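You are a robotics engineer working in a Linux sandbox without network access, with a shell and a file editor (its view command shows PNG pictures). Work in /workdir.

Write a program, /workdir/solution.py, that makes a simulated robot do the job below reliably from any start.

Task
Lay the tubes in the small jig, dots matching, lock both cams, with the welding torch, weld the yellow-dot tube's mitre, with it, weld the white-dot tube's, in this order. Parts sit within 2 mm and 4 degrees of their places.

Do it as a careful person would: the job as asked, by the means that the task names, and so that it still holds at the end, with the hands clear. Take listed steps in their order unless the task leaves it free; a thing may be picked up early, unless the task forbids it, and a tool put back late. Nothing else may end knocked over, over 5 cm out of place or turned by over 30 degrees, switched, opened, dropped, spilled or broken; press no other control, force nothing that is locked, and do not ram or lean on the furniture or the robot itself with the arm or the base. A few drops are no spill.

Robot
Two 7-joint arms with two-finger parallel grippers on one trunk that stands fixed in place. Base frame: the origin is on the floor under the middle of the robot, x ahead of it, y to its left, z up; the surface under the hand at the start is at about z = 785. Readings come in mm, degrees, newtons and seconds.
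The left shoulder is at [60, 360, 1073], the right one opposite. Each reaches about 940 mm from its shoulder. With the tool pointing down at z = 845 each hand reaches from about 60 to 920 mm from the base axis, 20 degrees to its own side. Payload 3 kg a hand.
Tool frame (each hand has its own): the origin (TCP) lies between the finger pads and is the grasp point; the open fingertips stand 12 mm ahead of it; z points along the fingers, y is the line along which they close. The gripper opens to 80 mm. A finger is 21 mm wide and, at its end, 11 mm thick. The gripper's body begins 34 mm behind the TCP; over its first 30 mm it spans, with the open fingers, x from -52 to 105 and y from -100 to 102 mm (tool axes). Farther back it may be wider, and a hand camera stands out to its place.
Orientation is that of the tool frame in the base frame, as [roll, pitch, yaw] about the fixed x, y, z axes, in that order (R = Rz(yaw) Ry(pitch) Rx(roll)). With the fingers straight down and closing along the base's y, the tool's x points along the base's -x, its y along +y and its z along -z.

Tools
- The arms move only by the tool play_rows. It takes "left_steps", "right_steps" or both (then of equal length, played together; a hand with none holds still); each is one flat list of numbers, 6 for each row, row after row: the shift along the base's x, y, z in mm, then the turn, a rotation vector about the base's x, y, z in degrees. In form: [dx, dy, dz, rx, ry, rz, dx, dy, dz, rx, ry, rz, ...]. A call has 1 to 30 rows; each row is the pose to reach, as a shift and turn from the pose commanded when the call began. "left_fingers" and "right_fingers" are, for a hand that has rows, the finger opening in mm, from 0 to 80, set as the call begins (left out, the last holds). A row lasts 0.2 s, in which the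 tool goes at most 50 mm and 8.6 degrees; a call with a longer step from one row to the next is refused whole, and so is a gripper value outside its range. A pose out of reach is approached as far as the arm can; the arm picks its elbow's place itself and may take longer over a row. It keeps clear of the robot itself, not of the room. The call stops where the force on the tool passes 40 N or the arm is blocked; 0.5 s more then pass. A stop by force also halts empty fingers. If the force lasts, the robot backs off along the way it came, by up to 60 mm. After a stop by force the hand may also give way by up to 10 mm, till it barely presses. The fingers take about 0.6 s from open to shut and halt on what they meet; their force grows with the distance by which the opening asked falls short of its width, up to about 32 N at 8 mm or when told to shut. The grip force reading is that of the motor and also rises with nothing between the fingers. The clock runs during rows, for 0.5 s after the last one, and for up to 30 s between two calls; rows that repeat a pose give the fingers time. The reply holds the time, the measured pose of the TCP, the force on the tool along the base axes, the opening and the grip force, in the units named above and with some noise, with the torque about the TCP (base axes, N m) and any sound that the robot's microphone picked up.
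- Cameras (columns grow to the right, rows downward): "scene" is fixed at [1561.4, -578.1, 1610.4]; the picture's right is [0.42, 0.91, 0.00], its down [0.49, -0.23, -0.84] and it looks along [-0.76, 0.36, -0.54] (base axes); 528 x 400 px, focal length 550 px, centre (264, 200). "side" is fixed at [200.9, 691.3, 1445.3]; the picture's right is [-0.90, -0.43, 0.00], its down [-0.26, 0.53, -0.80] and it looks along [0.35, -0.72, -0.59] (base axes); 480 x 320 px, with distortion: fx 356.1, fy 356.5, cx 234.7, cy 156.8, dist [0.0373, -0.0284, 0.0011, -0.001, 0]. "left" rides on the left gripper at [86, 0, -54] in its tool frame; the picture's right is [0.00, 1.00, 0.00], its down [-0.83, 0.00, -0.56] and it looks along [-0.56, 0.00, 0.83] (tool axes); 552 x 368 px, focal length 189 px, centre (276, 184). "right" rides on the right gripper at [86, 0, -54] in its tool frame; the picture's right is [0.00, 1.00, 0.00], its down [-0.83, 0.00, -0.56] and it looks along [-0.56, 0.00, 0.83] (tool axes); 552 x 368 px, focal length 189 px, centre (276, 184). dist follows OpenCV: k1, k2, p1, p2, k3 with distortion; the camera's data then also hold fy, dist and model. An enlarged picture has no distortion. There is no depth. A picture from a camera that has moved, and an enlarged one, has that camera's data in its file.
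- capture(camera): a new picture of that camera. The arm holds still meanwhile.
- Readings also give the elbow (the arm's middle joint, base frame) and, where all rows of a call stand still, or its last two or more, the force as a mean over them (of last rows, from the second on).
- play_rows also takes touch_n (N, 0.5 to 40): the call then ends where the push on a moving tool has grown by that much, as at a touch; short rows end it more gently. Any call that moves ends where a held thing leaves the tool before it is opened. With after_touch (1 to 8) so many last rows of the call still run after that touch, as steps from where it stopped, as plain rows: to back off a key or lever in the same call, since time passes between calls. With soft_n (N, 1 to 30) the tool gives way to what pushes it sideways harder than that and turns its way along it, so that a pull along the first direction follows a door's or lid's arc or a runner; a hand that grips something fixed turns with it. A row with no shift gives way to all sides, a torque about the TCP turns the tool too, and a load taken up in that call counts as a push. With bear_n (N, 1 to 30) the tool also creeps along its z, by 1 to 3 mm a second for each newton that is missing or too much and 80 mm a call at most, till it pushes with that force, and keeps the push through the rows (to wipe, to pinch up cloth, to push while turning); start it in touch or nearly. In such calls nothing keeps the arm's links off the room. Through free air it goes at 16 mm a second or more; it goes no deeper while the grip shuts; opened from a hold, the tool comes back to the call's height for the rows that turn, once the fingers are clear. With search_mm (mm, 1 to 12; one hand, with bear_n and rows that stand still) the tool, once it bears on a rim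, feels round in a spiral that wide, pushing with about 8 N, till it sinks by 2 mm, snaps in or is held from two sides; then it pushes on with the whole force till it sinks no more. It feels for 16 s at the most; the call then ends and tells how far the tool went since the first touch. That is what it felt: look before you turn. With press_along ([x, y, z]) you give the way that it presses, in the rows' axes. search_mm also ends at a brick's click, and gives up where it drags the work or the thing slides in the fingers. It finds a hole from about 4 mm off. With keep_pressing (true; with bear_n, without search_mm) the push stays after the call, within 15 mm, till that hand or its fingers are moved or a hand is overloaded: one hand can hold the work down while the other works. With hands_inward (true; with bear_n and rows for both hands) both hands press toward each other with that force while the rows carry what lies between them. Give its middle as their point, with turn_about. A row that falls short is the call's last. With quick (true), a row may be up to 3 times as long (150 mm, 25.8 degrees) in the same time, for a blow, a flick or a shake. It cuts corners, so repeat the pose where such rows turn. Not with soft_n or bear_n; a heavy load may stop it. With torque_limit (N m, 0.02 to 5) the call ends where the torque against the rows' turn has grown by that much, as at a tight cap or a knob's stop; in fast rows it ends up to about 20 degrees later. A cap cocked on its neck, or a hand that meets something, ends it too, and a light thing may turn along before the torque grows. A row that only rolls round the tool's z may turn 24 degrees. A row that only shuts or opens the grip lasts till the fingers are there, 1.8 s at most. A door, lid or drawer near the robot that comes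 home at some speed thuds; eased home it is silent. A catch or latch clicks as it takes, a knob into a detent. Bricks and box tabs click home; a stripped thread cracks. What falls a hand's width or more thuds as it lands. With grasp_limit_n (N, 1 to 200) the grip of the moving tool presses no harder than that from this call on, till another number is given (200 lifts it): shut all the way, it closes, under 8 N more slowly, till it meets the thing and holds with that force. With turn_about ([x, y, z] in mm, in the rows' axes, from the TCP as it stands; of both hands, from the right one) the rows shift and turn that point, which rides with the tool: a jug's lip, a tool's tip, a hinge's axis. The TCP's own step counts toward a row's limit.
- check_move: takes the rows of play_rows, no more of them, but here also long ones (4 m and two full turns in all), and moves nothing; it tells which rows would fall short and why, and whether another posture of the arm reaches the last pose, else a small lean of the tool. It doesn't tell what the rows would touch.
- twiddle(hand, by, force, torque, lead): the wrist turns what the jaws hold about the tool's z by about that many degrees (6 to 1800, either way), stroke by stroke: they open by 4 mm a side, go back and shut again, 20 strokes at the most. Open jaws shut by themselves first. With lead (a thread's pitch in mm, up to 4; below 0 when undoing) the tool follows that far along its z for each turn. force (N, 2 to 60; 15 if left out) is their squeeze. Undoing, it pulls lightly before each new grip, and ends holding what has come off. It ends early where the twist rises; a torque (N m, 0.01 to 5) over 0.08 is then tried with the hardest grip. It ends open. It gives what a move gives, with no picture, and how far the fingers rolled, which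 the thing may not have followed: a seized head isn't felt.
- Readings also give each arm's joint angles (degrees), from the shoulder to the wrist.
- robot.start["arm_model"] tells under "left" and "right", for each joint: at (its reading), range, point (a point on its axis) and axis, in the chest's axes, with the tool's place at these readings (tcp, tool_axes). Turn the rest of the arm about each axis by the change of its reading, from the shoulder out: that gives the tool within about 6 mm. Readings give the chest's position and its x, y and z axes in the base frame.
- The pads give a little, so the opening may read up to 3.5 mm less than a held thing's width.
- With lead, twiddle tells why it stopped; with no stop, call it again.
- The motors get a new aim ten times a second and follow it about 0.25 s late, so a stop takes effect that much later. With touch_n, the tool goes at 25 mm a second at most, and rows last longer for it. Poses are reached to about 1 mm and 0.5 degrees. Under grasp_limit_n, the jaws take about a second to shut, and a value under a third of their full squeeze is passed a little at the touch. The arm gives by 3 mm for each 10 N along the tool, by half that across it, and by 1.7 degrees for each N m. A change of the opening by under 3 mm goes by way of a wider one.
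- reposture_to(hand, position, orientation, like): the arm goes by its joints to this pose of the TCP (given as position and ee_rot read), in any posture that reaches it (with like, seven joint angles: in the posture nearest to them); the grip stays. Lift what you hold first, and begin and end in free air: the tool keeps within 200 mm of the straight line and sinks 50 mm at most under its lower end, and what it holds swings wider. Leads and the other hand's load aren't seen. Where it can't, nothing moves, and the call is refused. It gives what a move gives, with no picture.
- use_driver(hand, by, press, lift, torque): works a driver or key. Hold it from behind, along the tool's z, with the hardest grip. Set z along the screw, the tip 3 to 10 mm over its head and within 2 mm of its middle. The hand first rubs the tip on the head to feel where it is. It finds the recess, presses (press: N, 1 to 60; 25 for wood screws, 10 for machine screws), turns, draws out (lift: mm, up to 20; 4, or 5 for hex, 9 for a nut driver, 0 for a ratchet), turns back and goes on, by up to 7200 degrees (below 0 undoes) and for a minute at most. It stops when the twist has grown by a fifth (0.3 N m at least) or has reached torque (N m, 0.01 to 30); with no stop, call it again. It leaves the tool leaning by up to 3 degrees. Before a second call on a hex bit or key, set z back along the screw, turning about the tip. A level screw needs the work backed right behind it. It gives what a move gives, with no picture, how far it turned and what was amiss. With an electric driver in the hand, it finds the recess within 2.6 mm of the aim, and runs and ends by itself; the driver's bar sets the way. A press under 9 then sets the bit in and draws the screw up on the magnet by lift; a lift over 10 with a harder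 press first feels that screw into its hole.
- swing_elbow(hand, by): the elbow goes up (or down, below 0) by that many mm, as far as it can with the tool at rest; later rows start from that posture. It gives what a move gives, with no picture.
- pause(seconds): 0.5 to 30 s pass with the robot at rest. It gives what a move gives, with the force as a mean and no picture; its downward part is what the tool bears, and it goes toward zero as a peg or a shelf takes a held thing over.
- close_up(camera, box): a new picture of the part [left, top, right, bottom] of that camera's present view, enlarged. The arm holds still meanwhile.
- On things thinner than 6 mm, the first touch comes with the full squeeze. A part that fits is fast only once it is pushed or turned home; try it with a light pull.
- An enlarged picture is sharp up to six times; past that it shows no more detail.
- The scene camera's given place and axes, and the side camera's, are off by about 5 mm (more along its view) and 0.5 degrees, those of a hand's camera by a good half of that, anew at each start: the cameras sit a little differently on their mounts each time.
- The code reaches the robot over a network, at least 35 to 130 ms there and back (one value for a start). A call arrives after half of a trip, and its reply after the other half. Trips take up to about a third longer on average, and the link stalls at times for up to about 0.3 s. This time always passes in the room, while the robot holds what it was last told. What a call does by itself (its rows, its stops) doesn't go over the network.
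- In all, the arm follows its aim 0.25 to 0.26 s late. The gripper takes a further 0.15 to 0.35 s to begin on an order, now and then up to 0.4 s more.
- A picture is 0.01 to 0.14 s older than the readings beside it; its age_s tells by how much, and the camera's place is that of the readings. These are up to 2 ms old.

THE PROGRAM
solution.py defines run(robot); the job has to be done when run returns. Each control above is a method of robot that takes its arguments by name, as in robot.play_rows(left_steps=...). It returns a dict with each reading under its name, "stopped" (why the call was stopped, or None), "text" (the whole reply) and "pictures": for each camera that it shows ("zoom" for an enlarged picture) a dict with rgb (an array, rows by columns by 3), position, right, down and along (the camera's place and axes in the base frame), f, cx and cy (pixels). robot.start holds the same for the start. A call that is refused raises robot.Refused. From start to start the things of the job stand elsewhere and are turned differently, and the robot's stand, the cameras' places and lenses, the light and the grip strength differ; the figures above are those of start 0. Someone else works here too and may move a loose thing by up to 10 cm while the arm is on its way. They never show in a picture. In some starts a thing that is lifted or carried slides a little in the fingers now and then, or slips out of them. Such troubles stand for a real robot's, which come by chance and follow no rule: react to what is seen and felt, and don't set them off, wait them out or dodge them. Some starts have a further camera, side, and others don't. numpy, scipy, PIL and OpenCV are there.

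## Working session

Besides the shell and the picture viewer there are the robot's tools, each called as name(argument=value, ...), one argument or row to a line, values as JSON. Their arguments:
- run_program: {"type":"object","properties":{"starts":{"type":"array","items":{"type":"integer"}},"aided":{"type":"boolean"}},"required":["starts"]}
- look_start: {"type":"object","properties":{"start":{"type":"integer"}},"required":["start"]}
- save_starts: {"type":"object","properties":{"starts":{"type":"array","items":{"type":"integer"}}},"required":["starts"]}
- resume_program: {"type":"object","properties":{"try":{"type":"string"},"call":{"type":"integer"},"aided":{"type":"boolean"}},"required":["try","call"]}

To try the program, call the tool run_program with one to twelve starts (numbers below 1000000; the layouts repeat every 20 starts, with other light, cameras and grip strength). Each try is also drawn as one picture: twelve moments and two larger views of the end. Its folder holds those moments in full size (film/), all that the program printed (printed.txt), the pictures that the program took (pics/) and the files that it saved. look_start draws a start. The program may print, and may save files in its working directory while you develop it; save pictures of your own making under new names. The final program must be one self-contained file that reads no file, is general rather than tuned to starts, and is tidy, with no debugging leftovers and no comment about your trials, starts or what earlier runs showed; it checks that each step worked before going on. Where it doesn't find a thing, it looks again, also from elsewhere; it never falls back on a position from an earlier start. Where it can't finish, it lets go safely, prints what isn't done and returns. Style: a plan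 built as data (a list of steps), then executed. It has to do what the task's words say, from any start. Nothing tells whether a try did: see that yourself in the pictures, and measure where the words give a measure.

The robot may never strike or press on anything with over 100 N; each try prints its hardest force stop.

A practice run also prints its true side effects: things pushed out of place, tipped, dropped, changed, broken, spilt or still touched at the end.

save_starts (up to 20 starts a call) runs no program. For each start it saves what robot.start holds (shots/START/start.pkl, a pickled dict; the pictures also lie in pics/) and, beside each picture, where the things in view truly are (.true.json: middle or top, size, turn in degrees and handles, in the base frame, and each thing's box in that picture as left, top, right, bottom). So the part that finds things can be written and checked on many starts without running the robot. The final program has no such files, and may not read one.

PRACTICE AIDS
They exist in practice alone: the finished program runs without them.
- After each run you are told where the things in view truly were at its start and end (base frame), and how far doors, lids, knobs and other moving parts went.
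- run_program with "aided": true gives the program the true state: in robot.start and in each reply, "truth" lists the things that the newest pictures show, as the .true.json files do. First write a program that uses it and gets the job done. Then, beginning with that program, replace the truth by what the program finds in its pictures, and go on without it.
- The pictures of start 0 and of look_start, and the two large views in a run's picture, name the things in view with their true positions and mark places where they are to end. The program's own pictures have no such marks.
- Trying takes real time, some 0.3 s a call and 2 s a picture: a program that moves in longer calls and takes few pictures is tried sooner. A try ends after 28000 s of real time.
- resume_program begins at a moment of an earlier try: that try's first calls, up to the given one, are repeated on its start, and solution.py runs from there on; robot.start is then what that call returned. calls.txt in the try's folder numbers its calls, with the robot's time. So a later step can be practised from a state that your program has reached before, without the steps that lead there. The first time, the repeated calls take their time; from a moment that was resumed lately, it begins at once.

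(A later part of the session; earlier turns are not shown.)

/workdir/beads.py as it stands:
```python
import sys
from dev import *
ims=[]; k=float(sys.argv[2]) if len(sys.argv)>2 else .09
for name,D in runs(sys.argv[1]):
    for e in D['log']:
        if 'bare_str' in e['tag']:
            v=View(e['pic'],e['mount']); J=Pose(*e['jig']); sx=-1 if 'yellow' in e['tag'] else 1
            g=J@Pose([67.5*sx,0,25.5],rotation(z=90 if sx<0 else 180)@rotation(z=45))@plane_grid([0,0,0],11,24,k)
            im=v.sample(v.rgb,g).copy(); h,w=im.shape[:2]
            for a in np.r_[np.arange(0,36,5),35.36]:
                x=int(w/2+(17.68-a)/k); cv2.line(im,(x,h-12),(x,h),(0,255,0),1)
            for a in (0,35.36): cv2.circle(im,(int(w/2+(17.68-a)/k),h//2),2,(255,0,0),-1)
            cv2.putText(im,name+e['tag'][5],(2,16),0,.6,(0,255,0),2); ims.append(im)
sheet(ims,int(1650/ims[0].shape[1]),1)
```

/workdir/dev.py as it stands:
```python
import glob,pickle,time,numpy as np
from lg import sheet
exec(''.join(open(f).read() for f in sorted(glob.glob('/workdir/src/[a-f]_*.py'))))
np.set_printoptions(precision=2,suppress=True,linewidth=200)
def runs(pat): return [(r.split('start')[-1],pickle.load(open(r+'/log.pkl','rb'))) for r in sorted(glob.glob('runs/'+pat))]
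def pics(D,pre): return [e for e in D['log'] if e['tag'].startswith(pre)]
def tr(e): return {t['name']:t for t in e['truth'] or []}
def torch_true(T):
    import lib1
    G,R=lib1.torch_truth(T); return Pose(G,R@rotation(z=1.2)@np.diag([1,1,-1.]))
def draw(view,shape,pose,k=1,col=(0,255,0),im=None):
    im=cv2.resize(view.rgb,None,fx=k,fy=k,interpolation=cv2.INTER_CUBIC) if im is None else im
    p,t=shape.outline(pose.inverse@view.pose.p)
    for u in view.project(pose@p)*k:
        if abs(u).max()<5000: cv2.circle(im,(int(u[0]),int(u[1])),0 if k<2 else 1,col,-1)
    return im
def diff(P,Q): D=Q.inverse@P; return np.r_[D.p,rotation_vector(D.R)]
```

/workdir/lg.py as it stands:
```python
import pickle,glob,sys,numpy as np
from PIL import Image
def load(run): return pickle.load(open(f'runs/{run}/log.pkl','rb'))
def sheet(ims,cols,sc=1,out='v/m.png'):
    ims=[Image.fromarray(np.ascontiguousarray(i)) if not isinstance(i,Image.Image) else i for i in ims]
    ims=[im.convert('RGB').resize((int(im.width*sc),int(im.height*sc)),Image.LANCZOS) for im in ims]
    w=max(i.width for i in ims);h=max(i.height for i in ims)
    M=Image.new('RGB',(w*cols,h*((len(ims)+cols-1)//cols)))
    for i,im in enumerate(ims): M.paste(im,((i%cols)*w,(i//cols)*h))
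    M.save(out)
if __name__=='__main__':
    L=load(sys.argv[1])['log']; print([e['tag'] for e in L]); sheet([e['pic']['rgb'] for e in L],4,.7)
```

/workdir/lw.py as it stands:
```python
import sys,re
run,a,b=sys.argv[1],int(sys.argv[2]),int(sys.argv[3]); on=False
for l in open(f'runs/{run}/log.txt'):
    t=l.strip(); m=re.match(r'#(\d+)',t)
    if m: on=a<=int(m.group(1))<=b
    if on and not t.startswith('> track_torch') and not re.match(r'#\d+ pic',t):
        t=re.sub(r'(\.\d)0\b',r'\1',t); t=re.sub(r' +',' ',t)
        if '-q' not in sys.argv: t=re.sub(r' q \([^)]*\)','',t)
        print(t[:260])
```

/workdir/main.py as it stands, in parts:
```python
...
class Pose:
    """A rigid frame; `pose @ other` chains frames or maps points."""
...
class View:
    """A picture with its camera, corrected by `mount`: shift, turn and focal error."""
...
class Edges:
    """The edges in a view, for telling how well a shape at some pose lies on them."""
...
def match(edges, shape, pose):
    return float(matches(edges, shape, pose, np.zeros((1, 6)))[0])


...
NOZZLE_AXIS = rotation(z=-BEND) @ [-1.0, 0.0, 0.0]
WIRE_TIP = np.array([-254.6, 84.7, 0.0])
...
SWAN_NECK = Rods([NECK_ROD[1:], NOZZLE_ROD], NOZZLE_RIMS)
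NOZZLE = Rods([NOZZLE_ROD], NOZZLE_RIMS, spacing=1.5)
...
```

run_program(
  starts=[80,81,82,83,84,85,87,90],
  aided=true,
)

```text
start 80: the program ran to its end; ended at 421 s after 217 calls; force stops 0; side effects: none; picture: runs/034_start80/film.png
truly, at the start (base frame, mm): mitred bar middle [576.0, 131.0, 797.0], turned 91.0 degrees; yellow-dot tube middle [558.0, 191.0, 797.0], turned -5.0 degrees; white-dot tube middle [537.0, 298.0, 797.0], turned 149.0 degrees; welding torch middle [583.0, -399.0, 801.0], turned -1.0 degrees; yellow cam lever middle [560.0, 10.0, 811.0], turned to 90.0 degrees (shut 0.0, open 90.0); white cam lever middle [670.0, 10.0, 811.0], turned to 90.0 degrees (shut 0.0, open 90.0); torch trigger middle [593.0, -380.0, 801.0], turned to -0.0 degrees (shut 0.0, open 8.0); butt joint plate middle [764.0, 340.0, 787.0], turned -90.0 degrees
truly, at the end (base frame, mm): mitred bar middle [615.0, -138.0, 807.0], turned -90.0 degrees; yellow-dot tube middle [548.0, -80.0, 807.0], turned -90.0 degrees; white-dot tube middle [682.0, -80.0, 807.0], turned -90.0 degrees; welding torch middle [585.0, -398.0, 802.0], turned 1.0 degrees; torch trigger middle [594.0, -378.0, 802.0], turned to -0.0 degrees (shut 0.0, open 8.0); gas nozzle middle [473.0, -524.0, 802.0], turned 1.0 degrees; butt joint plate middle [764.0, 340.0, 787.0], turned -90.0 degrees; box section offcut middle [830.0, 542.0, 812.0], turned 0.0 degrees; butt joint plate middle [816.0, 340.0, 787.0], turned -90.0 degrees; torch cable middle [937.0, -378.0, 857.0]
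truly, parts that move: yellow cam lever turns from 0 (shut) to 90 (open) degrees: 90 at the start, 0.5 to 90 on the way, 0.5 at the end; white cam lever turns from 0 (shut) to 90 (open) degrees: 90 at the start, 0.4 to 90 on the way, 0.4 at the end; torch trigger turns from 0 (shut) to 8 (open) degrees: -0 at the start, -0 to 1.6 on the way, -0 at the end; near clamp arm turns from 0 (shut) to 85 (open) degrees: 1.3 at the start, 1.3 to 1.3 on the way, 1.3 at the end; near clamp handle turns from 0 (shut) to 60 (open) degrees: -0 at the start, -0 to -0 on the way, -0 at the end; first ram pusher slides from 0 (shut) to 25 (open) mm: 21.7 at the start, 21.7 to 21.7 on the way, 21.7 at the end
The job is done.

start 81: the program ran to its end; ended at 450 s after 249 calls; force stops 0; side effects: none; picture: runs/034_start81/film.png
truly, at the start (base frame, mm): mitred bar middle [435.0, 113.0, 797.0], turned -89.0 degrees; yellow-dot tube middle [464.0, 188.0, 797.0], turned -10.0 degrees; white-dot tube middle [350.0, 308.0, 797.0], turned 63.0 degrees; welding torch middle [436.0, -430.0, 800.0], turned -3.0 degrees; angle bracket middle [637.0, -100.0, 804.0], turned -90.0 degrees; torch cable middle [531.0, -333.0, 822.0]; white cam lever middle [520.0, 10.0, 811.0], turned to 90.0 degrees (shut 0.0, open 90.0); fillet base plate middle [620.0, -100.0, 787.0], turned -90.0 degrees; yellow cam lever middle [410.0, 10.0, 811.0], turned to 90.0 degrees (shut 0.0, open 90.0); channel offcut middle [660.0, 29.0, 810.0], turned -90.0 degrees; near frame rail middle [796.0, -58.0, 869.0], turned -90.0 degrees; torch trigger middle [447.0, -410.0, 800.0], turned to -0.0 degrees (shut 0.0, open 8.0); near clamp arm middle [819.0, -331.0, 900.0], turned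 to 1.3 degrees (shut 0.0, open 85.0); near clamp handle middle [851.0, -331.0, 950.0], turned to -0.0 degrees (shut 0.0, open 60.0); channel offcut middle [660.0, 106.0, 810.0], turned -92.0 degrees; butt joint plate middle [614.0, 340.0, 787.0], turned -90.0 degrees
truly, at the end (base frame, mm): mitred bar middle [465.0, -138.0, 807.0], turned -90.0 degrees; yellow-dot tube middle [397.0, -80.0, 807.0], turned -90.0 degrees; white-dot tube middle [533.0, -80.0, 807.0], turned -90.0 degrees; welding torch middle [440.0, -432.0, 798.0], turned -4.0 degrees; torch cable middle [528.0, -342.0, 820.0]; torch trigger middle [451.0, -413.0, 800.0], turned to -0.0 degrees (shut 0.0, open 8.0); butt joint plate middle [614.0, 340.0, 787.0], turned -90.0 degrees; box section offcut middle [680.0, 542.0, 812.0], turned 0.0 degrees; butt joint plate middle [666.0, 340.0, 787.0], turned -90.0 degrees; first ram pusher middle [802.0, -516.0, 877.0], slid to 21.7 (shut 0.0, open 25.0); near clamp arm middle [819.0, -331.0, 900.0], turned to 1.3 degrees (shut 0.0, open 85.0); square tube middle [814.0, 512.0, 865.0], turned 0.0 degrees; near clamp handle middle [851.0, -331.0, 950.0], turned to -0.0 degrees (shut 0.0, open 60.0); square tube middle [817.0, 533.0, 865.0], turned 0.0 degrees; gas nozzle middle [317.0, -546.0, 796.0], turned -4.0 degrees; square tube middle [820.0, 554.0, 865.0], turned 0.0 degrees
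truly, parts that move: white cam lever turns from 0 (shut) to 90 (open) degrees: 90 at the start, 2.5 to 90 on the way, 2.5 at the end; yellow cam lever turns from 0 (shut) to 90 (open) degrees: 90 at the start, 2.4 to 90 on the way, 2.4 at the end; torch trigger turns from 0 (shut) to 8 (open) degrees: -0 at the start, -0 to 2.1 on the way, -0 at the end; near clamp arm turns from 0 (shut) to 85 (open) degrees: 1.3 at the start, 1.3 to 1.3 on the way, 1.3 at the end; near clamp handle turns from 0 (shut) to 60 (open) degrees: -0 at the start, -0 to -0 on the way, -0 at the end; first ram pusher slides from 0 (shut) to 25 (open) mm: 21.7 at the start, 21.7 to 21.7 on the way, 21.7 at the end
The job is done.

start 82: the program ran to its end; ended at 431 s after 230 calls; force stops 0; side effects: none; picture: runs/034_start82/film.png
truly, at the start (base frame, mm): mitred bar middle [501.0, 124.0, 797.0], turned 60.0 degrees; yellow-dot tube middle [414.0, 231.0, 797.0], turned -156.0 degrees; white-dot tube middle [556.0, 271.0, 797.0], turned -43.0 degrees; welding torch middle [498.0, -421.0, 801.0], turned -4.0 degrees; butt joint plate middle [664.0, 290.0, 787.0], turned -90.0 degrees; butt joint plate middle [716.0, 290.0, 787.0], turned -90.0 degrees; angle bracket middle [687.0, -150.0, 804.0], turned -90.0 degrees; fillet base plate middle [670.0, -150.0, 787.0], turned -90.0 degrees; white cam lever middle [570.0, -40.0, 811.0], turned to 90.0 degrees (shut 0.0, open 90.0); box section offcut middle [730.0, 492.0, 812.0], turned 0.0 degrees; near frame rail middle [846.0, -108.0, 869.0], turned -90.0 degrees; torch trigger middle [509.0, -402.0, 802.0], turned to -0.0 degrees (shut 0.0, open 8.0); yellow cam lever middle [460.0, -40.0, 811.0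], turned to 90.0 degrees (shut 0.0, open 90.0); channel offcut middle [710.0, -21.0, 810.0], turned -90.0 degrees; near clamp handle middle [901.0, -381.0, 950.0], turned to -0.0 degrees (shut 0.0, open 60.0); near clamp arm middle [869.0, -381.0, 900.0], turned to 1.3 degrees (shut 0.0, open 85.0)
truly, at the end (base frame, mm): mitred bar middle [515.0, -188.0, 807.0], turned -90.0 degrees; yellow-dot tube middle [448.0, -130.0, 807.0], turned -90.0 degrees; white-dot tube middle [582.0, -130.0, 807.0], turned -90.0 degrees; welding torch middle [498.0, -421.0, 802.0], turned -3.0 degrees; torch trigger middle [508.0, -401.0, 802.0], turned to -0.0 degrees (shut 0.0, open 8.0); box section offcut middle [730.0, 492.0, 812.0], turned 0.0 degrees; gas nozzle middle [378.0, -538.0, 802.0], turned -3.0 degrees; butt joint plate middle [664.0, 290.0, 787.0], turned -90.0 degrees; torch cable middle [805.0, -460.0, 848.0]; butt joint plate middle [716.0, 290.0, 787.0], turned -90.0 degrees; near clamp arm middle [869.0, -381.0, 900.0], turned to 1.3 degrees (shut 0.0, open 85.0); square tube middle [864.0, 462.0, 865.0], turned 0.0 degrees; square tube middle [867.0, 483.0, 865.0], turned 0.0 degrees; first ram pusher middle [852.0, -566.0, 877.0], slid to 21.7 (shut 0.0, open 25.0); near clamp handle middle [901.0, -381.0, 950.0], turned to -0.0 degrees (shut 0.0, open 60.0); square tube middle [870.0, 504.0, 865.0], turned 0.0 degrees
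truly, parts that move: white cam lever turns from 0 (shut) to 90 (open) degrees: 90 at the start, 0.2 to 90 on the way, 0.2 at the end; torch trigger turns from 0 (shut) to 8 (open) degrees: -0 at the start, -0 to 2 on the way, -0 at the end; yellow cam lever turns from 0 (shut) to 90 (open) degrees: 90 at the start, -0 to 90 on the way, -0 at the end; near clamp handle turns from 0 (shut) to 60 (open) degrees: -0 at the start, -0 to -0 on the way, -0 at the end; near clamp arm turns from 0 (shut) to 85 (open) degrees: 1.3 at the start, 1.3 to 1.3 on the way, 1.3 at the end; first ram pusher slides from 0 (shut) to 25 (open) mm: 21.7 at the start, 21.7 to 21.7 on the way, 21.7 at the end
The job is done.

start 83: the program ran to its end; ended at 574 s after 338 calls; force stops 0; side effects: none; picture: runs/034_start83/film.png
truly, at the start (base frame, mm): mitred bar middle [680.0, 133.0, 797.0], turned -114.0 degrees; yellow-dot tube middle [576.0, 53.0, 797.0], turned -177.0 degrees; white-dot tube middle [631.0, 307.0, 797.0], turned -77.0 degrees; welding torch middle [641.0, -416.0, 801.0], turned -4.0 degrees; torch trigger middle [652.0, -396.0, 802.0], turned to -0.0 degrees (shut 0.0, open 8.0); butt joint plate middle [814.0, 290.0, 787.0], turned -90.0 degrees; gas nozzle middle [519.0, -531.0, 800.0], turned -4.0 degrees; butt joint plate middle [866.0, 290.0, 787.0], turned -90.0 degrees; yellow cam lever middle [610.0, -40.0, 811.0], turned to 90.0 degrees (shut 0.0, open 90.0); angle bracket middle [837.0, -150.0, 804.0], turned -90.0 degrees; box section offcut middle [880.0, 492.0, 812.0], turned 0.0 degrees; fillet base plate middle [820.0, -150.0, 787.0], turned -90.0 degrees; white cam lever middle [720.0, -40.0, 811.0], turned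 to 90.0 degrees (shut 0.0, open 90.0)
truly, at the end (base frame, mm): mitred bar middle [665.0, -188.0, 807.0], turned -90.0 degrees; yellow-dot tube middle [598.0, -130.0, 807.0], turned -90.0 degrees; white-dot tube middle [732.0, -130.0, 807.0], turned -90.0 degrees; welding torch middle [644.0, -416.0, 802.0], turned -2.0 degrees; gas nozzle middle [525.0, -535.0, 801.0], turned -2.0 degrees; torch trigger middle [654.0, -397.0, 802.0], turned to -0.0 degrees (shut 0.0, open 8.0); butt joint plate middle [814.0, 290.0, 787.0], turned -90.0 degrees; box section offcut middle [880.0, 492.0, 812.0], turned 0.0 degrees; butt joint plate middle [866.0, 290.0, 787.0], turned -90.0 degrees
truly, parts that move: torch trigger turns from 0 (shut) to 8 (open) degrees: -0 at the start, -0 to 3 on the way, -0 at the end; yellow cam lever turns from 0 (shut) to 90 (open) degrees: 90 at the start, 2.2 to 90 on the way, 2.2 at the end; white cam lever turns from 0 (shut) to 90 (open) degrees: 90 at the start, -0 to 90 on the way, -0 at the end; near clamp arm turns from 0 (shut) to 85 (open) degrees: 1.3 at the start, 1.3 to 1.3 on the way, 1.3 at the end; near clamp handle turns from 0 (shut) to 60 (open) degrees: -0 at the start, -0 to -0 on the way, -0 at the end; first ram pusher slides from 0 (shut) to 25 (open) mm: 21.7 at the start, 21.7 to 21.7 on the way, 21.7 at the end
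The job is done.

start 84: the program ran to its end; ended at 641 s after 346 calls; force stops 0; side effects: none; picture: runs/034_start84/film.png
truly, at the start (base frame, mm): mitred bar middle [610.0, 421.0, 797.0], turned -41.0 degrees; yellow-dot tube middle [625.0, 266.0, 797.0], turned 2.0 degrees; white-dot tube middle [672.0, 313.0, 797.0], turned -2.0 degrees; welding torch middle [644.0, -360.0, 801.0], turned -6.0 degrees; yellow cam lever middle [610.0, 60.0, 811.0], turned to 90.0 degrees (shut 0.0, open 90.0); torch cable middle [710.0, -282.0, 824.0]; white cam lever middle [720.0, 60.0, 811.0], turned to 90.0 degrees (shut 0.0, open 90.0); butt joint plate middle [814.0, 390.0, 787.0], turned -90.0 degrees; torch trigger middle [656.0, -341.0, 801.0], turned to -0.0 degrees (shut 0.0, open 8.0); angle bracket middle [837.0, -50.0, 804.0], turned -90.0 degrees; fillet base plate middle [820.0, -50.0, 787.0], turned -90.0 degrees; butt joint plate middle [866.0, 390.0, 787.0], turned -90.0 degrees; channel offcut middle [860.0, 156.0, 810.0], turned -92.0 degrees
truly, at the end (base frame, mm): mitred bar middle [665.0, -88.0, 807.0], turned -90.0 degrees; yellow-dot tube middle [598.0, -30.0, 807.0], turned -90.0 degrees; white-dot tube middle [732.0, -30.0, 807.0], turned -90.0 degrees; welding torch middle [646.0, -362.0, 798.0], turned -5.0 degrees; gas nozzle middle [519.0, -473.0, 796.0], turned -5.0 degrees; torch trigger middle [657.0, -343.0, 800.0], turned to -0.0 degrees (shut 0.0, open 8.0); torch cable middle [721.0, -280.0, 821.0]; butt joint plate middle [814.0, 390.0, 787.0], turned -90.0 degrees; butt joint plate middle [866.0, 390.0, 787.0], turned -90.0 degrees; box section offcut middle [880.0, 592.0, 812.0], turned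 0.0 degrees; yellow cam lever middle [598.0, 72.0, 811.0], turned to 0.8 degrees (shut 0.0, open 90.0)
truly, parts that move: yellow cam lever turns from 0 (shut) to 90 (open) degrees: 90 at the start, 0.8 to 90 on the way, 0.8 at the end; white cam lever turns from 0 (shut) to 90 (open) degrees: 90 at the start, -0 to 90 on the way, 0 at the end; torch trigger turns from 0 (shut) to 8 (open) degrees: -0 at the start, -0 to 2.8 on the way, -0 at the end; near clamp arm turns from 0 (shut) to 85 (open) degrees: 1.3 at the start, 1.3 to 1.3 on the way, 1.3 at the end; near clamp handle turns from 0 (shut) to 60 (open) degrees: -0 at the start, -0 to -0 on the way, -0 at the end; first ram pusher slides from 0 (shut) to 25 (open) mm: 21.7 at the start, 21.7 to 21.7 on the way, 21.7 at the end
The job is done.

start 85: the program ran to its end; ended at 622 s after 323 calls; force stops 0; side effects: none; picture: runs/034_start85/film.png
truly, at the start (base frame, mm): mitred bar middle [549.0, 204.0, 797.0], turned 66.0 degrees; yellow-dot tube middle [653.0, 379.0, 797.0], turned 34.0 degrees; white-dot tube middle [515.0, 375.0, 797.0], turned -80.0 degrees; welding torch middle [592.0, -313.0, 801.0], turned -2.0 degrees; torch trigger middle [603.0, -294.0, 802.0], turned to -0.0 degrees (shut 0.0, open 8.0); angle bracket middle [787.0, -50.0, 804.0], turned -90.0 degrees; white cam lever middle [670.0, 60.0, 811.0], turned to 90.0 degrees (shut 0.0, open 90.0); yellow cam lever middle [560.0, 60.0, 811.0], turned to 90.0 degrees (shut 0.0, open 90.0); fillet base plate middle [770.0, -50.0, 787.0], turned -90.0 degrees; channel offcut middle [810.0, 79.0, 810.0], turned -90.0 degrees; near frame rail middle [946.0, -8.0, 869.0], turned -90.0 degrees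; butt joint plate middle [764.0, 390.0, 787.0], turned -90.0 degrees; near clamp arm middle [969.0, -281.0, 900.0], turned to 1.3 degrees (shut 0.0, open 85.0); near clamp handle middle [1001.0, -281.0, 950.0], turned to -0.0 degrees (shut 0.0, open 60.0); gas nozzle middle [473.0, -431.0, 800.0], turned -2.0 degrees
truly, at the end (base frame, mm): mitred bar middle [615.0, -88.0, 807.0], turned -90.0 degrees; yellow-dot tube middle [548.0, -30.0, 807.0], turned -90.0 degrees; white-dot tube middle [682.0, -30.0, 807.0], turned -90.0 degrees; welding torch middle [595.0, -315.0, 802.0], turned -1.0 degrees; gas nozzle middle [479.0, -436.0, 802.0], turned -1.0 degrees; torch trigger middle [605.0, -295.0, 802.0], turned to -0.0 degrees (shut 0.0, open 8.0); butt joint plate middle [764.0, 390.0, 787.0], turned -90.0 degrees; butt joint plate middle [816.0, 390.0, 787.0], turned -90.0 degrees; box section offcut middle [830.0, 592.0, 812.0], turned 0.0 degrees; tube offcut middle [838.0, -620.0, 800.0], turned -35.0 degrees; torch cable middle [919.0, -374.0, 852.0]; yellow cam lever middle [547.0, 72.0, 811.0], turned to -0.0 degrees (shut 0.0, open 90.0); first ram pusher middle [952.0, -466.0, 877.0], slid to 21.7 (shut 0.0, open 25.0)
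truly, parts that move: torch trigger turns from 0 (shut) to 8 (open) degrees: -0 at the start, -0 to 2.4 on the way, -0 at the end; white cam lever turns from 0 (shut) to 90 (open) degrees: 90 at the start, -0 to 90 on the way, 0 at the end; yellow cam lever turns from 0 (shut) to 90 (open) degrees: 90 at the start, -0 to 90 on the way, -0 at the end; near clamp arm turns from 0 (shut) to 85 (open) degrees: 1.3 at the start, 1.3 to 1.3 on the way, 1.3 at the end; near clamp handle turns from 0 (shut) to 60 (open) degrees: -0 at the start, -0 to -0 on the way, -0 at the end; first ram pusher slides from 0 (shut) to 25 (open) mm: 21.7 at the start, 21.7 to 21.7 on the way, 21.7 at the end
The job is done.

start 87: the program ran to its end; ended at 540 s after 283 calls; force stops 0; side effects: none; picture: runs/034_start87/film.png
truly, at the start (base frame, mm): mitred bar middle [545.0, 144.0, 797.0], turned -84.0 degrees; yellow-dot tube middle [637.0, 220.0, 797.0], turned 172.0 degrees; white-dot tube middle [525.0, 377.0, 797.0], turned 81.0 degrees; welding torch middle [531.0, -414.0, 802.0], turned 1.0 degrees; angle bracket middle [737.0, -100.0, 804.0], turned -90.0 degrees; fillet base plate middle [720.0, -100.0, 787.0], turned -90.0 degrees; butt joint plate middle [714.0, 340.0, 787.0], turned -90.0 degrees; white cam lever middle [620.0, 10.0, 811.0], turned to 90.0 degrees (shut 0.0, open 90.0); butt joint plate middle [766.0, 340.0, 787.0], turned -90.0 degrees; torch trigger middle [540.0, -394.0, 802.0], turned to -0.0 degrees (shut 0.0, open 8.0); channel offcut middle [760.0, 106.0, 810.0], turned -92.0 degrees; yellow cam lever middle [510.0, 10.0, 811.0], turned to 90.0 degrees (shut 0.0, open 90.0); near frame rail middle [896.0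, -58.0, 869.0], turned -90.0 degrees; near clamp arm middle [919.0, -331.0, 900.0], turned to 1.3 degrees (shut 0.0, open 85.0); channel offcut middle [760.0, 29.0, 810.0], turned -90.0 degrees; near clamp handle middle [951.0, -331.0, 950.0], turned to -0.0 degrees (shut 0.0, open 60.0)
truly, at the end (base frame, mm): mitred bar middle [565.0, -138.0, 807.0], turned -90.0 degrees; yellow-dot tube middle [498.0, -80.0, 807.0], turned -90.0 degrees; white-dot tube middle [632.0, -80.0, 807.0], turned -90.0 degrees; welding torch middle [532.0, -415.0, 802.0], turned 4.0 degrees; torch trigger middle [540.0, -394.0, 802.0], turned to -0.0 degrees (shut 0.0, open 8.0); gas nozzle middle [427.0, -545.0, 802.0], turned 4.0 degrees; butt joint plate middle [714.0, 340.0, 787.0], turned -90.0 degrees; box section offcut middle [780.0, 542.0, 812.0], turned 0.0 degrees; butt joint plate middle [766.0, 340.0, 787.0], turned -90.0 degrees; torch cable middle [882.0, -372.0, 858.0]; first ram pusher middle [902.0, -516.0, 877.0], slid to 21.7 (shut 0.0, open 25.0); tube offcut middle [788.0, -670.0, 800.0], turned -35.0 degrees; near clamp arm middle [919.0, -331.0, 900.0], turned to 1.3 degrees (shut 0.0, open 85.0); square tube middle [914.0, 512.0, 865.0], turned 0.0 degrees; square tube middle [917.0, 533.0, 865.0], turned 0.0 degrees; near clamp handle middle [951.0, -331.0, 950.0], turned to -0.0 degrees (shut 0.0, open 60.0)
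truly, parts that move: white cam lever turns from 0 (shut) to 90 (open) degrees: 90 at the start, -0 to 90 on the way, 0 at the end; torch trigger turns from 0 (shut) to 8 (open) degrees: -0 at the start, -0 to 2.7 on the way, -0 at the end; yellow cam lever turns from 0 (shut) to 90 (open) degrees: 90 at the start, 0.7 to 90 on the way, 0.7 at the end; near clamp arm turns from 0 (shut) to 85 (open) degrees: 1.3 at the start, 1.3 to 1.3 on the way, 1.3 at the end; near clamp handle turns from 0 (shut) to 60 (open) degrees: -0 at the start, -0 to -0 on the way, -0 at the end; first ram pusher slides from 0 (shut) to 25 (open) mm: 21.7 at the start, 21.7 to 21.7 on the way, 21.7 at the end
The job is done.

start 90: the program ran to its end; ended at 504 s after 282 calls; force stops 0; side effects: none; picture: runs/034_start90/film.png
truly, at the start (base frame, mm): mitred bar middle [603.0, 272.0, 797.0], turned 104.0 degrees; yellow-dot tube middle [582.0, 437.0, 797.0], turned -164.0 degrees; white-dot tube middle [591.0, 357.0, 797.0], turned -170.0 degrees; welding torch middle [631.0, -313.0, 802.0], turned 3.0 degrees; yellow cam lever middle [610.0, 110.0, 811.0], turned to 90.0 degrees (shut 0.0, open 90.0); torch trigger middle [640.0, -292.0, 802.0], turned to -0.0 degrees (shut 0.0, open 8.0); white cam lever middle [720.0, 110.0, 811.0], turned to 90.0 degrees (shut 0.0, open 90.0); angle bracket middle [837.0, 0.0, 804.0], turned -90.0 degrees; fillet base plate middle [820.0, 0.0, 787.0], turned -90.0 degrees
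truly, at the end (base frame, mm): mitred bar middle [665.0, -38.0, 807.0], turned -90.0 degrees; yellow-dot tube middle [598.0, 20.0, 807.0], turned -90.0 degrees; white-dot tube middle [732.0, 20.0, 807.0], turned -90.0 degrees; welding torch middle [632.0, -318.0, 802.0], turned 6.0 degrees; gas nozzle middle [530.0, -452.0, 802.0], turned 6.0 degrees; torch trigger middle [639.0, -297.0, 802.0], turned to -0.0 degrees (shut 0.0, open 8.0); butt joint plate middle [814.0, 440.0, 787.0], turned -90.0 degrees; yellow cam lever middle [598.0, 122.0, 811.0], turned to 0.4 degrees (shut 0.0, open 90.0); butt joint plate middle [866.0, 440.0, 787.0], turned -90.0 degrees; earth magnet middle [540.0, -813.0, 816.0], turned -90.0 degrees; white cam lever middle [732.0, 122.0, 811.0], turned to 0.4 degrees (shut 0.0, open 90.0); wire speed dial middle [766.0, -824.0, 1004.0], turned to 120.0 degrees (shut 0.0, open 240.0)
truly, parts that move: yellow cam lever turns from 0 (shut) to 90 (open) degrees: 90 at the start, 0.4 to 90 on the way, 0.4 at the end; torch trigger turns from 0 (shut) to 8 (open) degrees: -0 at the start, -0 to 1.9 on the way, -0 at the end; white cam lever turns from 0 (shut) to 90 (open) degrees: 90 at the start, 0.4 to 90 on the way, 0.4 at the end; near clamp arm turns from 0 (shut) to 85 (open) degrees: 1.3 at the start, 1.3 to 1.3 on the way, 1.3 at the end; wire speed dial turns from 0 (shut) to 240 (open) degrees: 120 at the start, 120 to 120 on the way, 120 at the end; near clamp handle turns from 0 (shut) to 60 (open) degrees: -0 at the start, -0 to -0 on the way, -0 at the end; first ram pusher slides from 0 (shut) to 25 (open) mm: 21.7 at the start, 21.7 to 21.7 on the way, 21.7 at the end
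The job is done.
```

```bash
cd /workdir; python3 rep.py '034_*' | cut -c1-170; python3 beads.py '034_*' 0.12
```

```text
== runs/034_start80
   real s 489.96
== runs/034_start81
   #165 < weld_stretches:yellow False
   real s 659.74
== runs/034_start82
   real s 519.74
== runs/034_start83
   #125 < is_seated:yellow False
   #128 < is_seated:yellow False
   #185 < measure_tip False tip in hand [266.12 -88.97  13.16] <[13.
   #287 < measure_tip False tip in hand [266.67 -78.05  31.95] <[11.
   real s 754.65
== runs/034_start84
   #169 < line_up:yellow False
   #174 < weld_stretches:yellow False
   #236 < hover:yellow False
   real s 981.82
== runs/034_start85
   #47 seat_part:red : stopped in row 7 (left hand): the held thing left the tool; the commanded pose is now the measured one
   #47 < seat_part:red False
   #51 < is_seated:red False
   #51 < lay_from:red False
   #127 seat_part:white : stopped in row 8 (left hand): the held thing left the tool; the commanded pose is now the measured one
   #127 < seat_part:white False
   #131 < is_seated:white False
   #131 < lay_from:white False
   real s 704.10
== runs/034_start87
   #89 seat_part:white : stopped in row 8 (left hand): the held thing left the tool; the commanded pose is now the measured one
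   #89 < seat_part:white False
   #93 < is_seated:white False
   #93 < lay_from:white False
   #236 < line_up:white False
   #241 < weld_stretches:white False
   real s 621.73
== runs/034_start90
   real s 628.77
```

View /workdir/v/m.png

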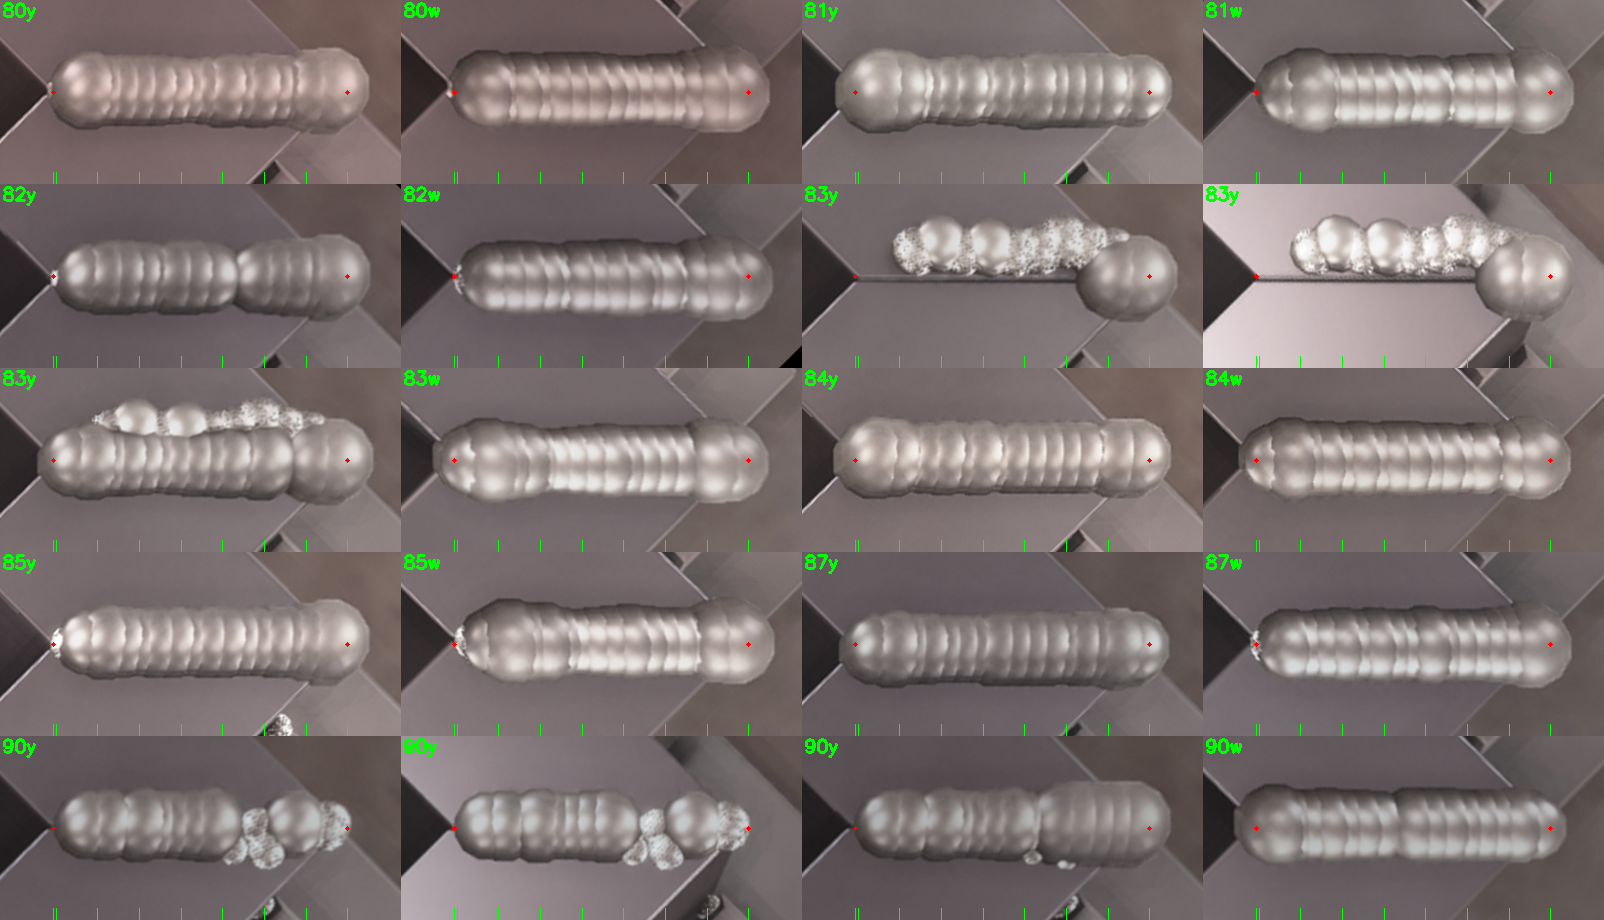

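```bash
cd /workdir && grep -nE "> weld_run|> hover|> measure_tip|< measure_tip" runs/034_start83/log.txt | head -12 | sed -E 's/ +/ /g' | cut -c1-150; python3 lw.py 034_start83 170 232 | cut -c1-235 | grep -vE "^> |^< (face_torch|back_away)" | sed -E 's/ T \[[^]]*\]//g' | head -90
```

```text
281: > hover:yellow
290: > measure_tip
298: < measure_tip False tip in hand [266.12 -88.97 13.16] <[13.2 -0.4 -0.2] [ -0.1 3. 179.1]>
301: > hover:yellow
310: > measure_tip
320: < measure_tip True tip in hand [266.64 -81.21 23.62] <[11.8 -0.5 0.5] [ 4.1 3.9 -179.1]>
350: > weld_run:yellow
370: > hover:yellow
379: > measure_tip
387: < measure_tip True tip in hand [267.99 -79.4 11.62] <[11.8 -0.6 -0.6] [ 3.2 1.7 -178.7]>
413: > weld_run:yellow
433: > hover:white
#170 292.6 play (r 4 (684.6 -344.6 801.8) F (0.5 -0.2 -0.7) gap 35.0)
#171 299.2 play (r 30 (684.8 -342.5 1011.3) F (0.8 0.6 -6.2) gap 35.0)
#172 305.9 play (r 30 (685.0 -344.5 1130.3) F (0.5 -0.1 -6.9) gap 35.0)
< pick_torch None
< take_torch None
< take_torch None
< track_torch False tip in hand [265.98 -89.26 14.12] <[13.2 -0.4 -0.2] [ -0.1 3.2 179.1]>
#175 310.3 play (r 11 (735.2 -200.1 1104.7) F (-0.4 0.8 -6.6) gap 35.0)
< track_torch True tip in hand [266.07 -89.07 13.59] <[13.2 -0.4 -0.2] [ -0.1 3.1 179.1]>
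< hover:yellow True
#178 316.3 play (l 20 (466.5 -105.7 1078.0) F (-0.3 0.4 0.4) gap 30.2)
#181 320.7 play (l 13 (607.0 -31.8 1077.2) F (-0.5 -0.4 -1.2) gap 30.2)
< track_torch True tip in hand [266.12 -88.97 13.16] <[13.2 -0.4 -0.2] [ -0.1 3. 179.1]>
< measure_tip False tip in hand [266.12 -88.97 13.16] <[13.2 -0.4 -0.2] [ -0.1 3. 179.1]>
< take_torch None
< track_torch True tip in hand [266.14 -88.94 13.11] <[13.2 -0.4 -0.2] [ -0.1 3. 179.1]>
#188 325.6 play (r 2 (735.5 -200.6 1104.5) F (0.0 0.4 -6.8) gap 35.0)
< track_torch True tip in hand [266.14 -88.94 13.01] <[13.2 -0.4 -0.3] [ -0.1 3. 179.1]>
< hover:yellow True
#191 327.9 play (l 2 (607.0 -31.8 1077.3) F (-0.1 0.4 0.1) gap 30.2)
#192 330.6 repo (l 0 (606.9 -32.2 1077.2) F (0.0 0.6 0.3) gap 30.2)
#193 333.8 play (l 13 (464.4 -103.0 1079.7) F (0.5 0.8 0.9) gap 30.2)
#196 338.2 play (l 13 (606.5 -34.9 1078.2) F (-0.4 -1.1 -0.3) gap 30.2)
< track_torch True tip in hand [266.18 -88.92 12.36] <[13.2 -0.4 -0.3] [ -0.1 2.9 179.1]>
< measure_tip True tip in hand [266.64 -81.21 23.62] <[11.8 -0.5 0.5] [ 4.1 3.9 -179.1]>
#201 343.7 play (r 8 (730.3 -223.6 1071.9) F (-0.4 -0.3 -5.8) gap 35.0)
#202 345.3 play (l 5 (668.7 33.1 1090.2) F (-0.6 0.2 0.2) gap 70.2)
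#203 347.9 repo (l 0 (668.1 32.9 1091.0) F (0.4 0.1 0.0) gap 70.2)
#204 350.5 play (l 10 (695.9 -171.6 1054.1) F (-0.9 -0.1 0.5) gap 70.2)
#205 353.3 play (l 11 (699.7 -221.1 1045.5) F (-0.4 -0.4 0.0) gap 70.2)
< track_torch True tip in hand [266.76 -81.04 22.85] <[11.8 -0.5 0.4] [ 4.1 3.7 -179.1]>
#208 357.5 play (l 11 (697.1 -221.6 1037.2) F (1.3 0.6 -1.2) gap 70.5) (r 11 (728.8 -220.7 1059.7) F (-1.0 0.6 -5.8) gap 35.0)
< track_torch True tip in hand [267.08 -80.6 20.49] <[11.8 -0.5 0.3] [ 4. 3.2 -179. ]>
#211 361.1 play (l 9 (698.3 -218.9 1036.8) F (1.9 -0.1 -0.7) gap 70.6) (r 9 (731.7 -220.5 1058.8) F (-2.6 0.7 -5.0) gap 35.0)
< track_torch True tip in hand [267.25 -80.33 19.31] <[11.8 -0.4 0.2] [ 4. 3. -179.]>
#214 364.6 play (l 8 (699.3 -216.2 1036.6) F (0.6 0.0 0.4) gap 70.4) (r 8 (732.0 -217.5 1060.8) F (-1.0 -0.6 -5.6) gap 35.0)
< track_torch True tip in hand [267.31 -80.27 18.82] <[11.8 -0.4 0.1] [ 4. 2.9 -179. ]>
#217 368.1 play (l 8 (698.6 -217.1 1037.5) F (1.1 -0.6 -1.2) gap 70.5) (r 8 (730.4 -217.2 1060.0) F (-1.0 -1.4 -4.3) gap 35.0)
< track_torch True tip in hand [267.33 -80.25 18.6 ] <[11.8 -0.4 0.1] [ 4. 2.8 -178.9]>
< line_up:yellow True
#220 376.0 play (l 30 (719.8 -192.8 1034.4) F (0.3 -0.5 -1.0) gap 70.5) (r 30 (755.3 -193.9 1060.4) F (-0.5 0.6 -4.4) gap 35.0) !! heard: click
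< weld_run:yellow None
#221 377.0 play (l 2 (722.5 -191.6 1033.7) F (0.2 -0.1 -0.6) gap 70.3)
#222 380.6 play (l 15 (689.6 62.4 1078.3) F (0.2 -0.4 0.8) gap 70.3)
#223 381.6 play (l 2 (689.6 62.3 1078.2) F (-1.0 -0.5 1.1) gap 70.3)
#224 384.5 repo (l 0 (689.9 62.4 1078.0) F (0.4 0.1 -0.8) gap 70.3)
#225 387.3 play (r 11 (755.8 -282.9 1108.1) F (0.2 -0.4 -6.5) gap 35.0)
< weld_stretches:yellow True
#226 389.9 play (l 10 (600.6 -156.9 970.9) F (-0.6 -0.1 -0.2) gap 70.3)
#229 393.5 play (l 9 (591.6 -178.7 974.7) F (-0.3 0.3 0.7) gap 70.3)
#232 396.7 play (l 7 (592.3 -29.6 1053.7) F (-0.2 -0.5 0.2) gap 70.3)
< bare_stretches:yellow ((7.5 33.3))
< take_torch None
```

```bash
cd /workdir && cat > t32.py <<'E'
from dev import *
import sys
ims=[]
for name,D in runs(sys.argv[1]):
    L=D['log']; idx=[k for k,e in enumerate(L) if e['tag'].endswith('measure_tip') and e['hand']=='left']
    for a,b in zip(idx[::2],idx[1::2]):
        e=L[b]; nxt=next(x for x in L[b+2:] if x['hand']=='right'); cur=L[b+1]
        prior=Pose(*e['right'])@Pose(*e['held']); post=Pose(*e['right'])@Pose(*nxt['held'])
        views=[View(L[k]['pic'],L[k]['mount']) for k in (a,b)]
        T={}; [T.update(tr(L[k])) for k in (a,b)]
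        nz=T.get('gas nozzle'); 
        print(name,e['n'],e['tag'][5],'prior tip',prior@WIRE_TIP,'post',post@WIRE_TIP-prior@WIRE_TIP,'q',[round(match([Edges(v,1.5)],NOZZLE,post),2) for v in views],nz and np.array(nz['centre'])-post@(WIRE_TIP-37.5*NOZZLE_AXIS))
        for v in views:
            im=draw(v,SWAN_NECK,post,1,(0,255,0)); im=draw(v,SWAN_NECK,prior,1,(255,0,255),im)
            ims.append(cv2.resize(im,(540,540*im.shape[0]//im.shape[1]))[:420])
h=min(i.shape[0] for i in ims); sheet([i[:h] for i in ims[:int(sys.argv[2])]],3,1)
E
python3 t32.py 034_start83 6
```

```text
83 183 y prior tip [ 598.53 -187.87  859.69] post [-0.05 -0.44  0.01] q [0.11, 0.03] [-6.45  7.5   5.1 ]
83 198 y prior tip [ 598.28 -186.98  860.14] post [-6.88  9.38  6.1 ] q [0.64, 0.68] [-0.76  0.2  -1.16]
83 243 y prior tip [ 596.68 -188.25  861.08] post [ 0.46 -0.72 -0.26] q [0.66, 0.68] [-0.96  0.71 -1.15]
83 285 w prior tip [ 733.07 -184.21  859.31] post [-1.82  7.34  0.58] q [0.22, 0.49] [ 0.01  0.28 -0.98]
83 301 w prior tip [ 733.23 -187.24  859.9 ] post [ 1.06  0.22 -0.47] q [0.62, 0.51] [-1.18  0.97 -0.62]
```

View /workdir/v/m.png

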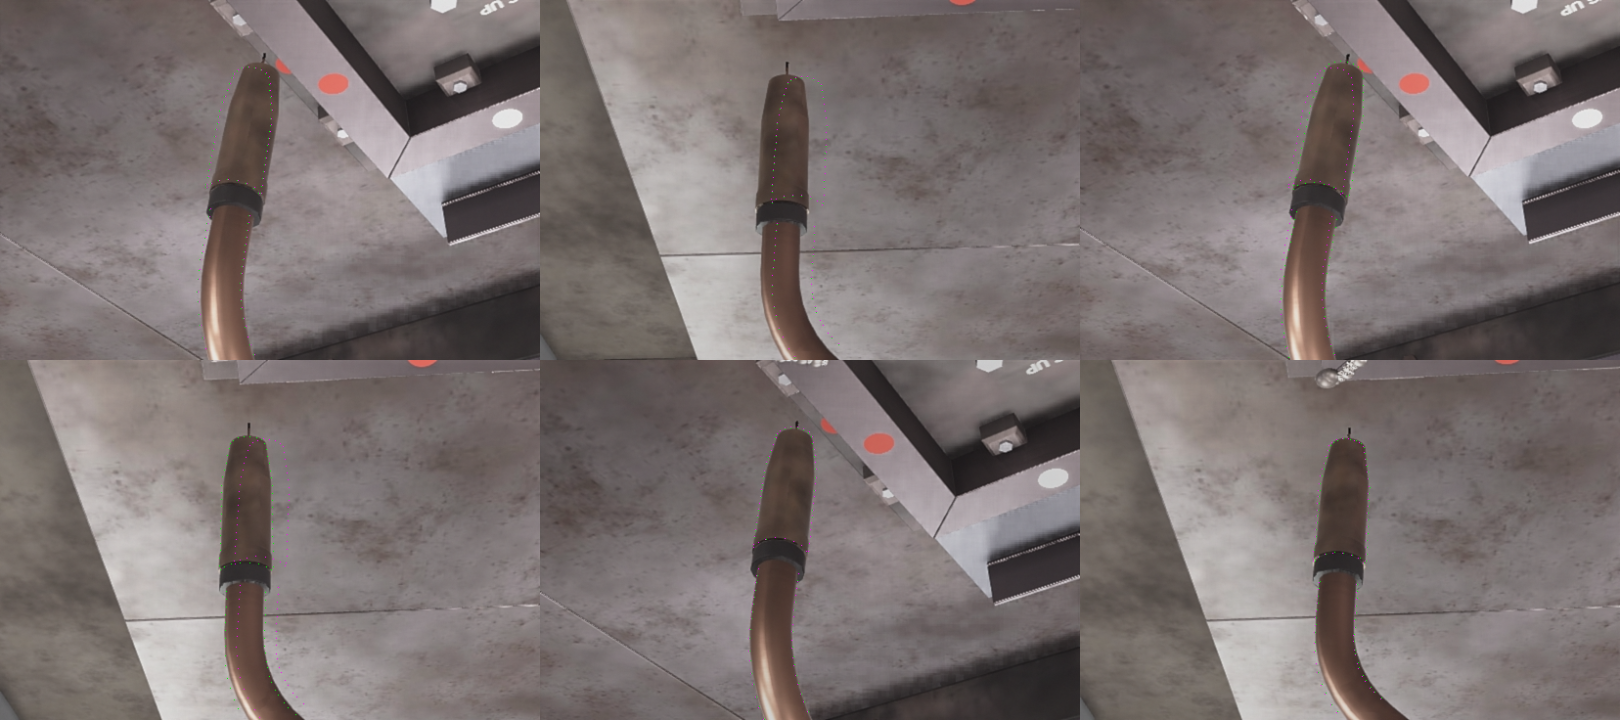

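```bash
cd /workdir && cat > t33.py <<'E'
import glob,re,sys,numpy as np
np.set_printoptions(precision=1,suppress=True,linewidth=200)
num=lambda s:np.array([float(x) for x in re.findall(r'-?\d+\.?\d*(?:e-?\d+)?',s)])
for r in sorted(glob.glob('runs/'+sys.argv[1])):
    try: L=[re.sub(r' +',' ',l.strip()) for l in open(r+'/log.txt')]
    except: continue
    tips=[]; T=None
    for i,l in enumerate(L):
        if 'tip in hand' in l:
            t=num(l[l.index('tip in hand'):]); tips=[t] if l.startswith('< measure_tip') else tips+[t]
        if l.startswith('#') and '(r ' in l and '(l ' in l: T=num(re.findall(r'T \[[^]]*\]',l)[1]); FL=num(re.findall(r'F \([^)]*\)',l)[0])
        if l.startswith('> weld_run'):
            m=L[i+1]; T2=num(re.findall(r'T \[[^]]*\]',m)[1]); nx=next((x for x in L[i:] if 'tip in hand' in x),None)
            hv=next((x for x in L[i::-1] if x.startswith('#') and '(r ' in x and '(l ' not in x),None)
            d=num(nx[nx.index('tip in hand'):])[:3]-tips[-1][:3] if nx else None
            print(r[5:].replace('_start','/'),l[11],'twist %.1f'%tips[-1][7],'creep z',np.diff([t[2] for t in tips]),'after',d,'Ty %.2f %.2f %.2f'%(num(re.findall(r'T \[[^]]*\]',hv)[0])[1],T[1],T2[1]),'gap',num(m[m.rindex('gap'):])[0])
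E
python3 t33.py '034_*'; python3 t33.py '02[67]_*'
```

```text
034/80 y twist 2.0 creep z [-0.4 -0. ] after [ 0.1  0.1 -0.6] Ty 0.03 0.03 0.07 gap 34.6
034/80 w twist 1.7 creep z [-0.1 -0.  -0. ] after None Ty 0.04 0.01 -0.01 gap 34.6
034/81 y twist 7.6 creep z [0. 0. 0. 0.] after [-0.1  0.1  0.6] Ty -0.00 0.01 -0.05 gap 34.7
034/81 w twist 7.9 creep z [ 0.2  0.1 -0. ] after None Ty -0.02 -0.01 0.00 gap 34.7
034/82 y twist 3.9 creep z [-0.1 -0.1 -0.1 -0. ] after [ 0.1  0.2 -0.8] Ty -0.00 0.03 -0.02 gap 35.0
034/82 w twist 3.9 creep z [ 0.1 -0.   0.   0.1  0.1] after None Ty -0.05 -0.01 -0.01 gap 35.0
034/83 y twist 2.8 creep z [-0.8 -2.4 -1.2 -0.5 -0.2] after [ 0.7  1.2 -6. ] Ty 0.02 0.01 0.04 gap 35.0
034/83 y twist 1.6 creep z [-0.1 -0.  -0.   0. ] after [ 0.   0.1 -0.2] Ty -0.05 -0.02 -0.05 gap 35.0
034/83 w twist 7.8 creep z [0.8 0.1 0.1 0.1] after None Ty -0.11 -0.13 -0.13 gap 35.0
034/84 y twist -5.0 creep z [ 0.1 -0.   0. ] after [0.1 0.2 0.2] Ty 0.01 -0.02 0.02 gap 34.8
034/84 w twist -4.9 creep z [ 0. -0.] after None Ty 0.03 0.00 -0.01 gap 34.8
034/85 y twist 3.0 creep z [-0.8 -0.2 -0.2 -2.2 -0.4 -0.1 -0.2] after [ 0.3  0.6 -1.8] Ty -0.00 0.00 0.00 gap 35.0
034/85 w twist 2.7 creep z [-0.5 -0.2 -0.2] after None Ty 0.05 0.03 -0.00 gap 34.7
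034/87 y twist -3.2 creep z [-0.1 -0.3 -0. ] after [ 0.   0.2 -0.5] Ty 0.03 -0.01 -0.04 gap 35.2
034/87 w twist -5.5 creep z [-0. -0.] after None Ty 0.03 -0.01 0.03 gap 35.1
034/90 y twist -3.8 creep z [-0.2 -0.1 -0.  -0.  -0.1] after [-0.  -0.1 -0.4] Ty 0.01 0.04 0.02 gap 34.9
034/90 y twist -3.7 creep z [-0.1  0.  -0. ] after [0. 0. 0.] Ty 0.00 -0.01 -0.03 gap 34.9
034/90 y twist -3.7 creep z [-0.1  0.  -0.   0.  -0.   0. ] after [-0.  -0.  -0.3] Ty 0.00 -0.04 0.00 gap 34.9
034/90 w twist -4.0 creep z [ 0.  -0.1 -0.  -0. ] after None Ty 0.02 0.01 0.04 gap 34.9
026/13 y twist -1.7 creep z [-0.4 -0.1] after [ 0.1  0.8 -3. ] Ty 0.01 0.00 0.05 gap 35.1
026/14 y twist -5.3 creep z [-0.1  0.3 -0.5  0.   0.3] after [-0.   0.1 -0.7] Ty 0.03 0.07 0.07 gap 34.9
026/14 w twist -5.7 creep z [-0.2 -0. ] after None Ty 0.03 0.01 0.03 gap 34.9
026/3 y twist 2.3 creep z [-0.7  0.  -0.8 -0.1] after [ 0.1  0.3 -1. ] Ty -0.01 -0.01 -0.04 gap 34.6
026/3 w twist 9.8 creep z [ 1.6 -0. ] after None Ty -0.09 -0.07 -0.09 gap 34.8
026/4 y twist -2.0 creep z [ 0.  -0.1  0.3 -0.4] after [-0.  -0.1  0.2] Ty -0.00 0.07 0.00 gap 35.2
026/4 w twist -1.9 creep z [-0.2  0.  -0.  -0.3] after None Ty 0.05 0.12 0.03 gap 35.2
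027/41 y twist 7.8 creep z [-0.4 -0.1] after [0.  0.1 0. ] Ty -0.02 0.01 -0.04 gap 34.9
027/41 w twist 8.4 creep z [0.3 0.2 0.1] after [-0.   0.   0.1] Ty -0.04 -0.04 -0.03 gap 34.9
027/49 y twist 14.5 creep z [ 0.1  0.1 -0.1] after [0.  0.1 0. ] Ty 0.02 0.02 0.04 gap 34.6
027/49 w twist 14.2 creep z [ 0.2  0.1 -0.1] after [ 0.  0. -0.] Ty 0.08 0.10 0.08 gap 34.6
027/50 y twist -6.6 creep z [-0.1  0.  -0. ] after [ 0.   0.1 -0. ] Ty 0.02 -0.01 -0.01 gap 34.9
027/50 w twist -7.2 creep z [-0.1 -0. ] after [-0. -0. -0.] Ty -0.01 0.03 -0.03 gap 34.9
027/50 w twist -6.9 creep z [ 0. -0. -0.] after None Ty -0.01 0.01 0.02 gap 34.9
```

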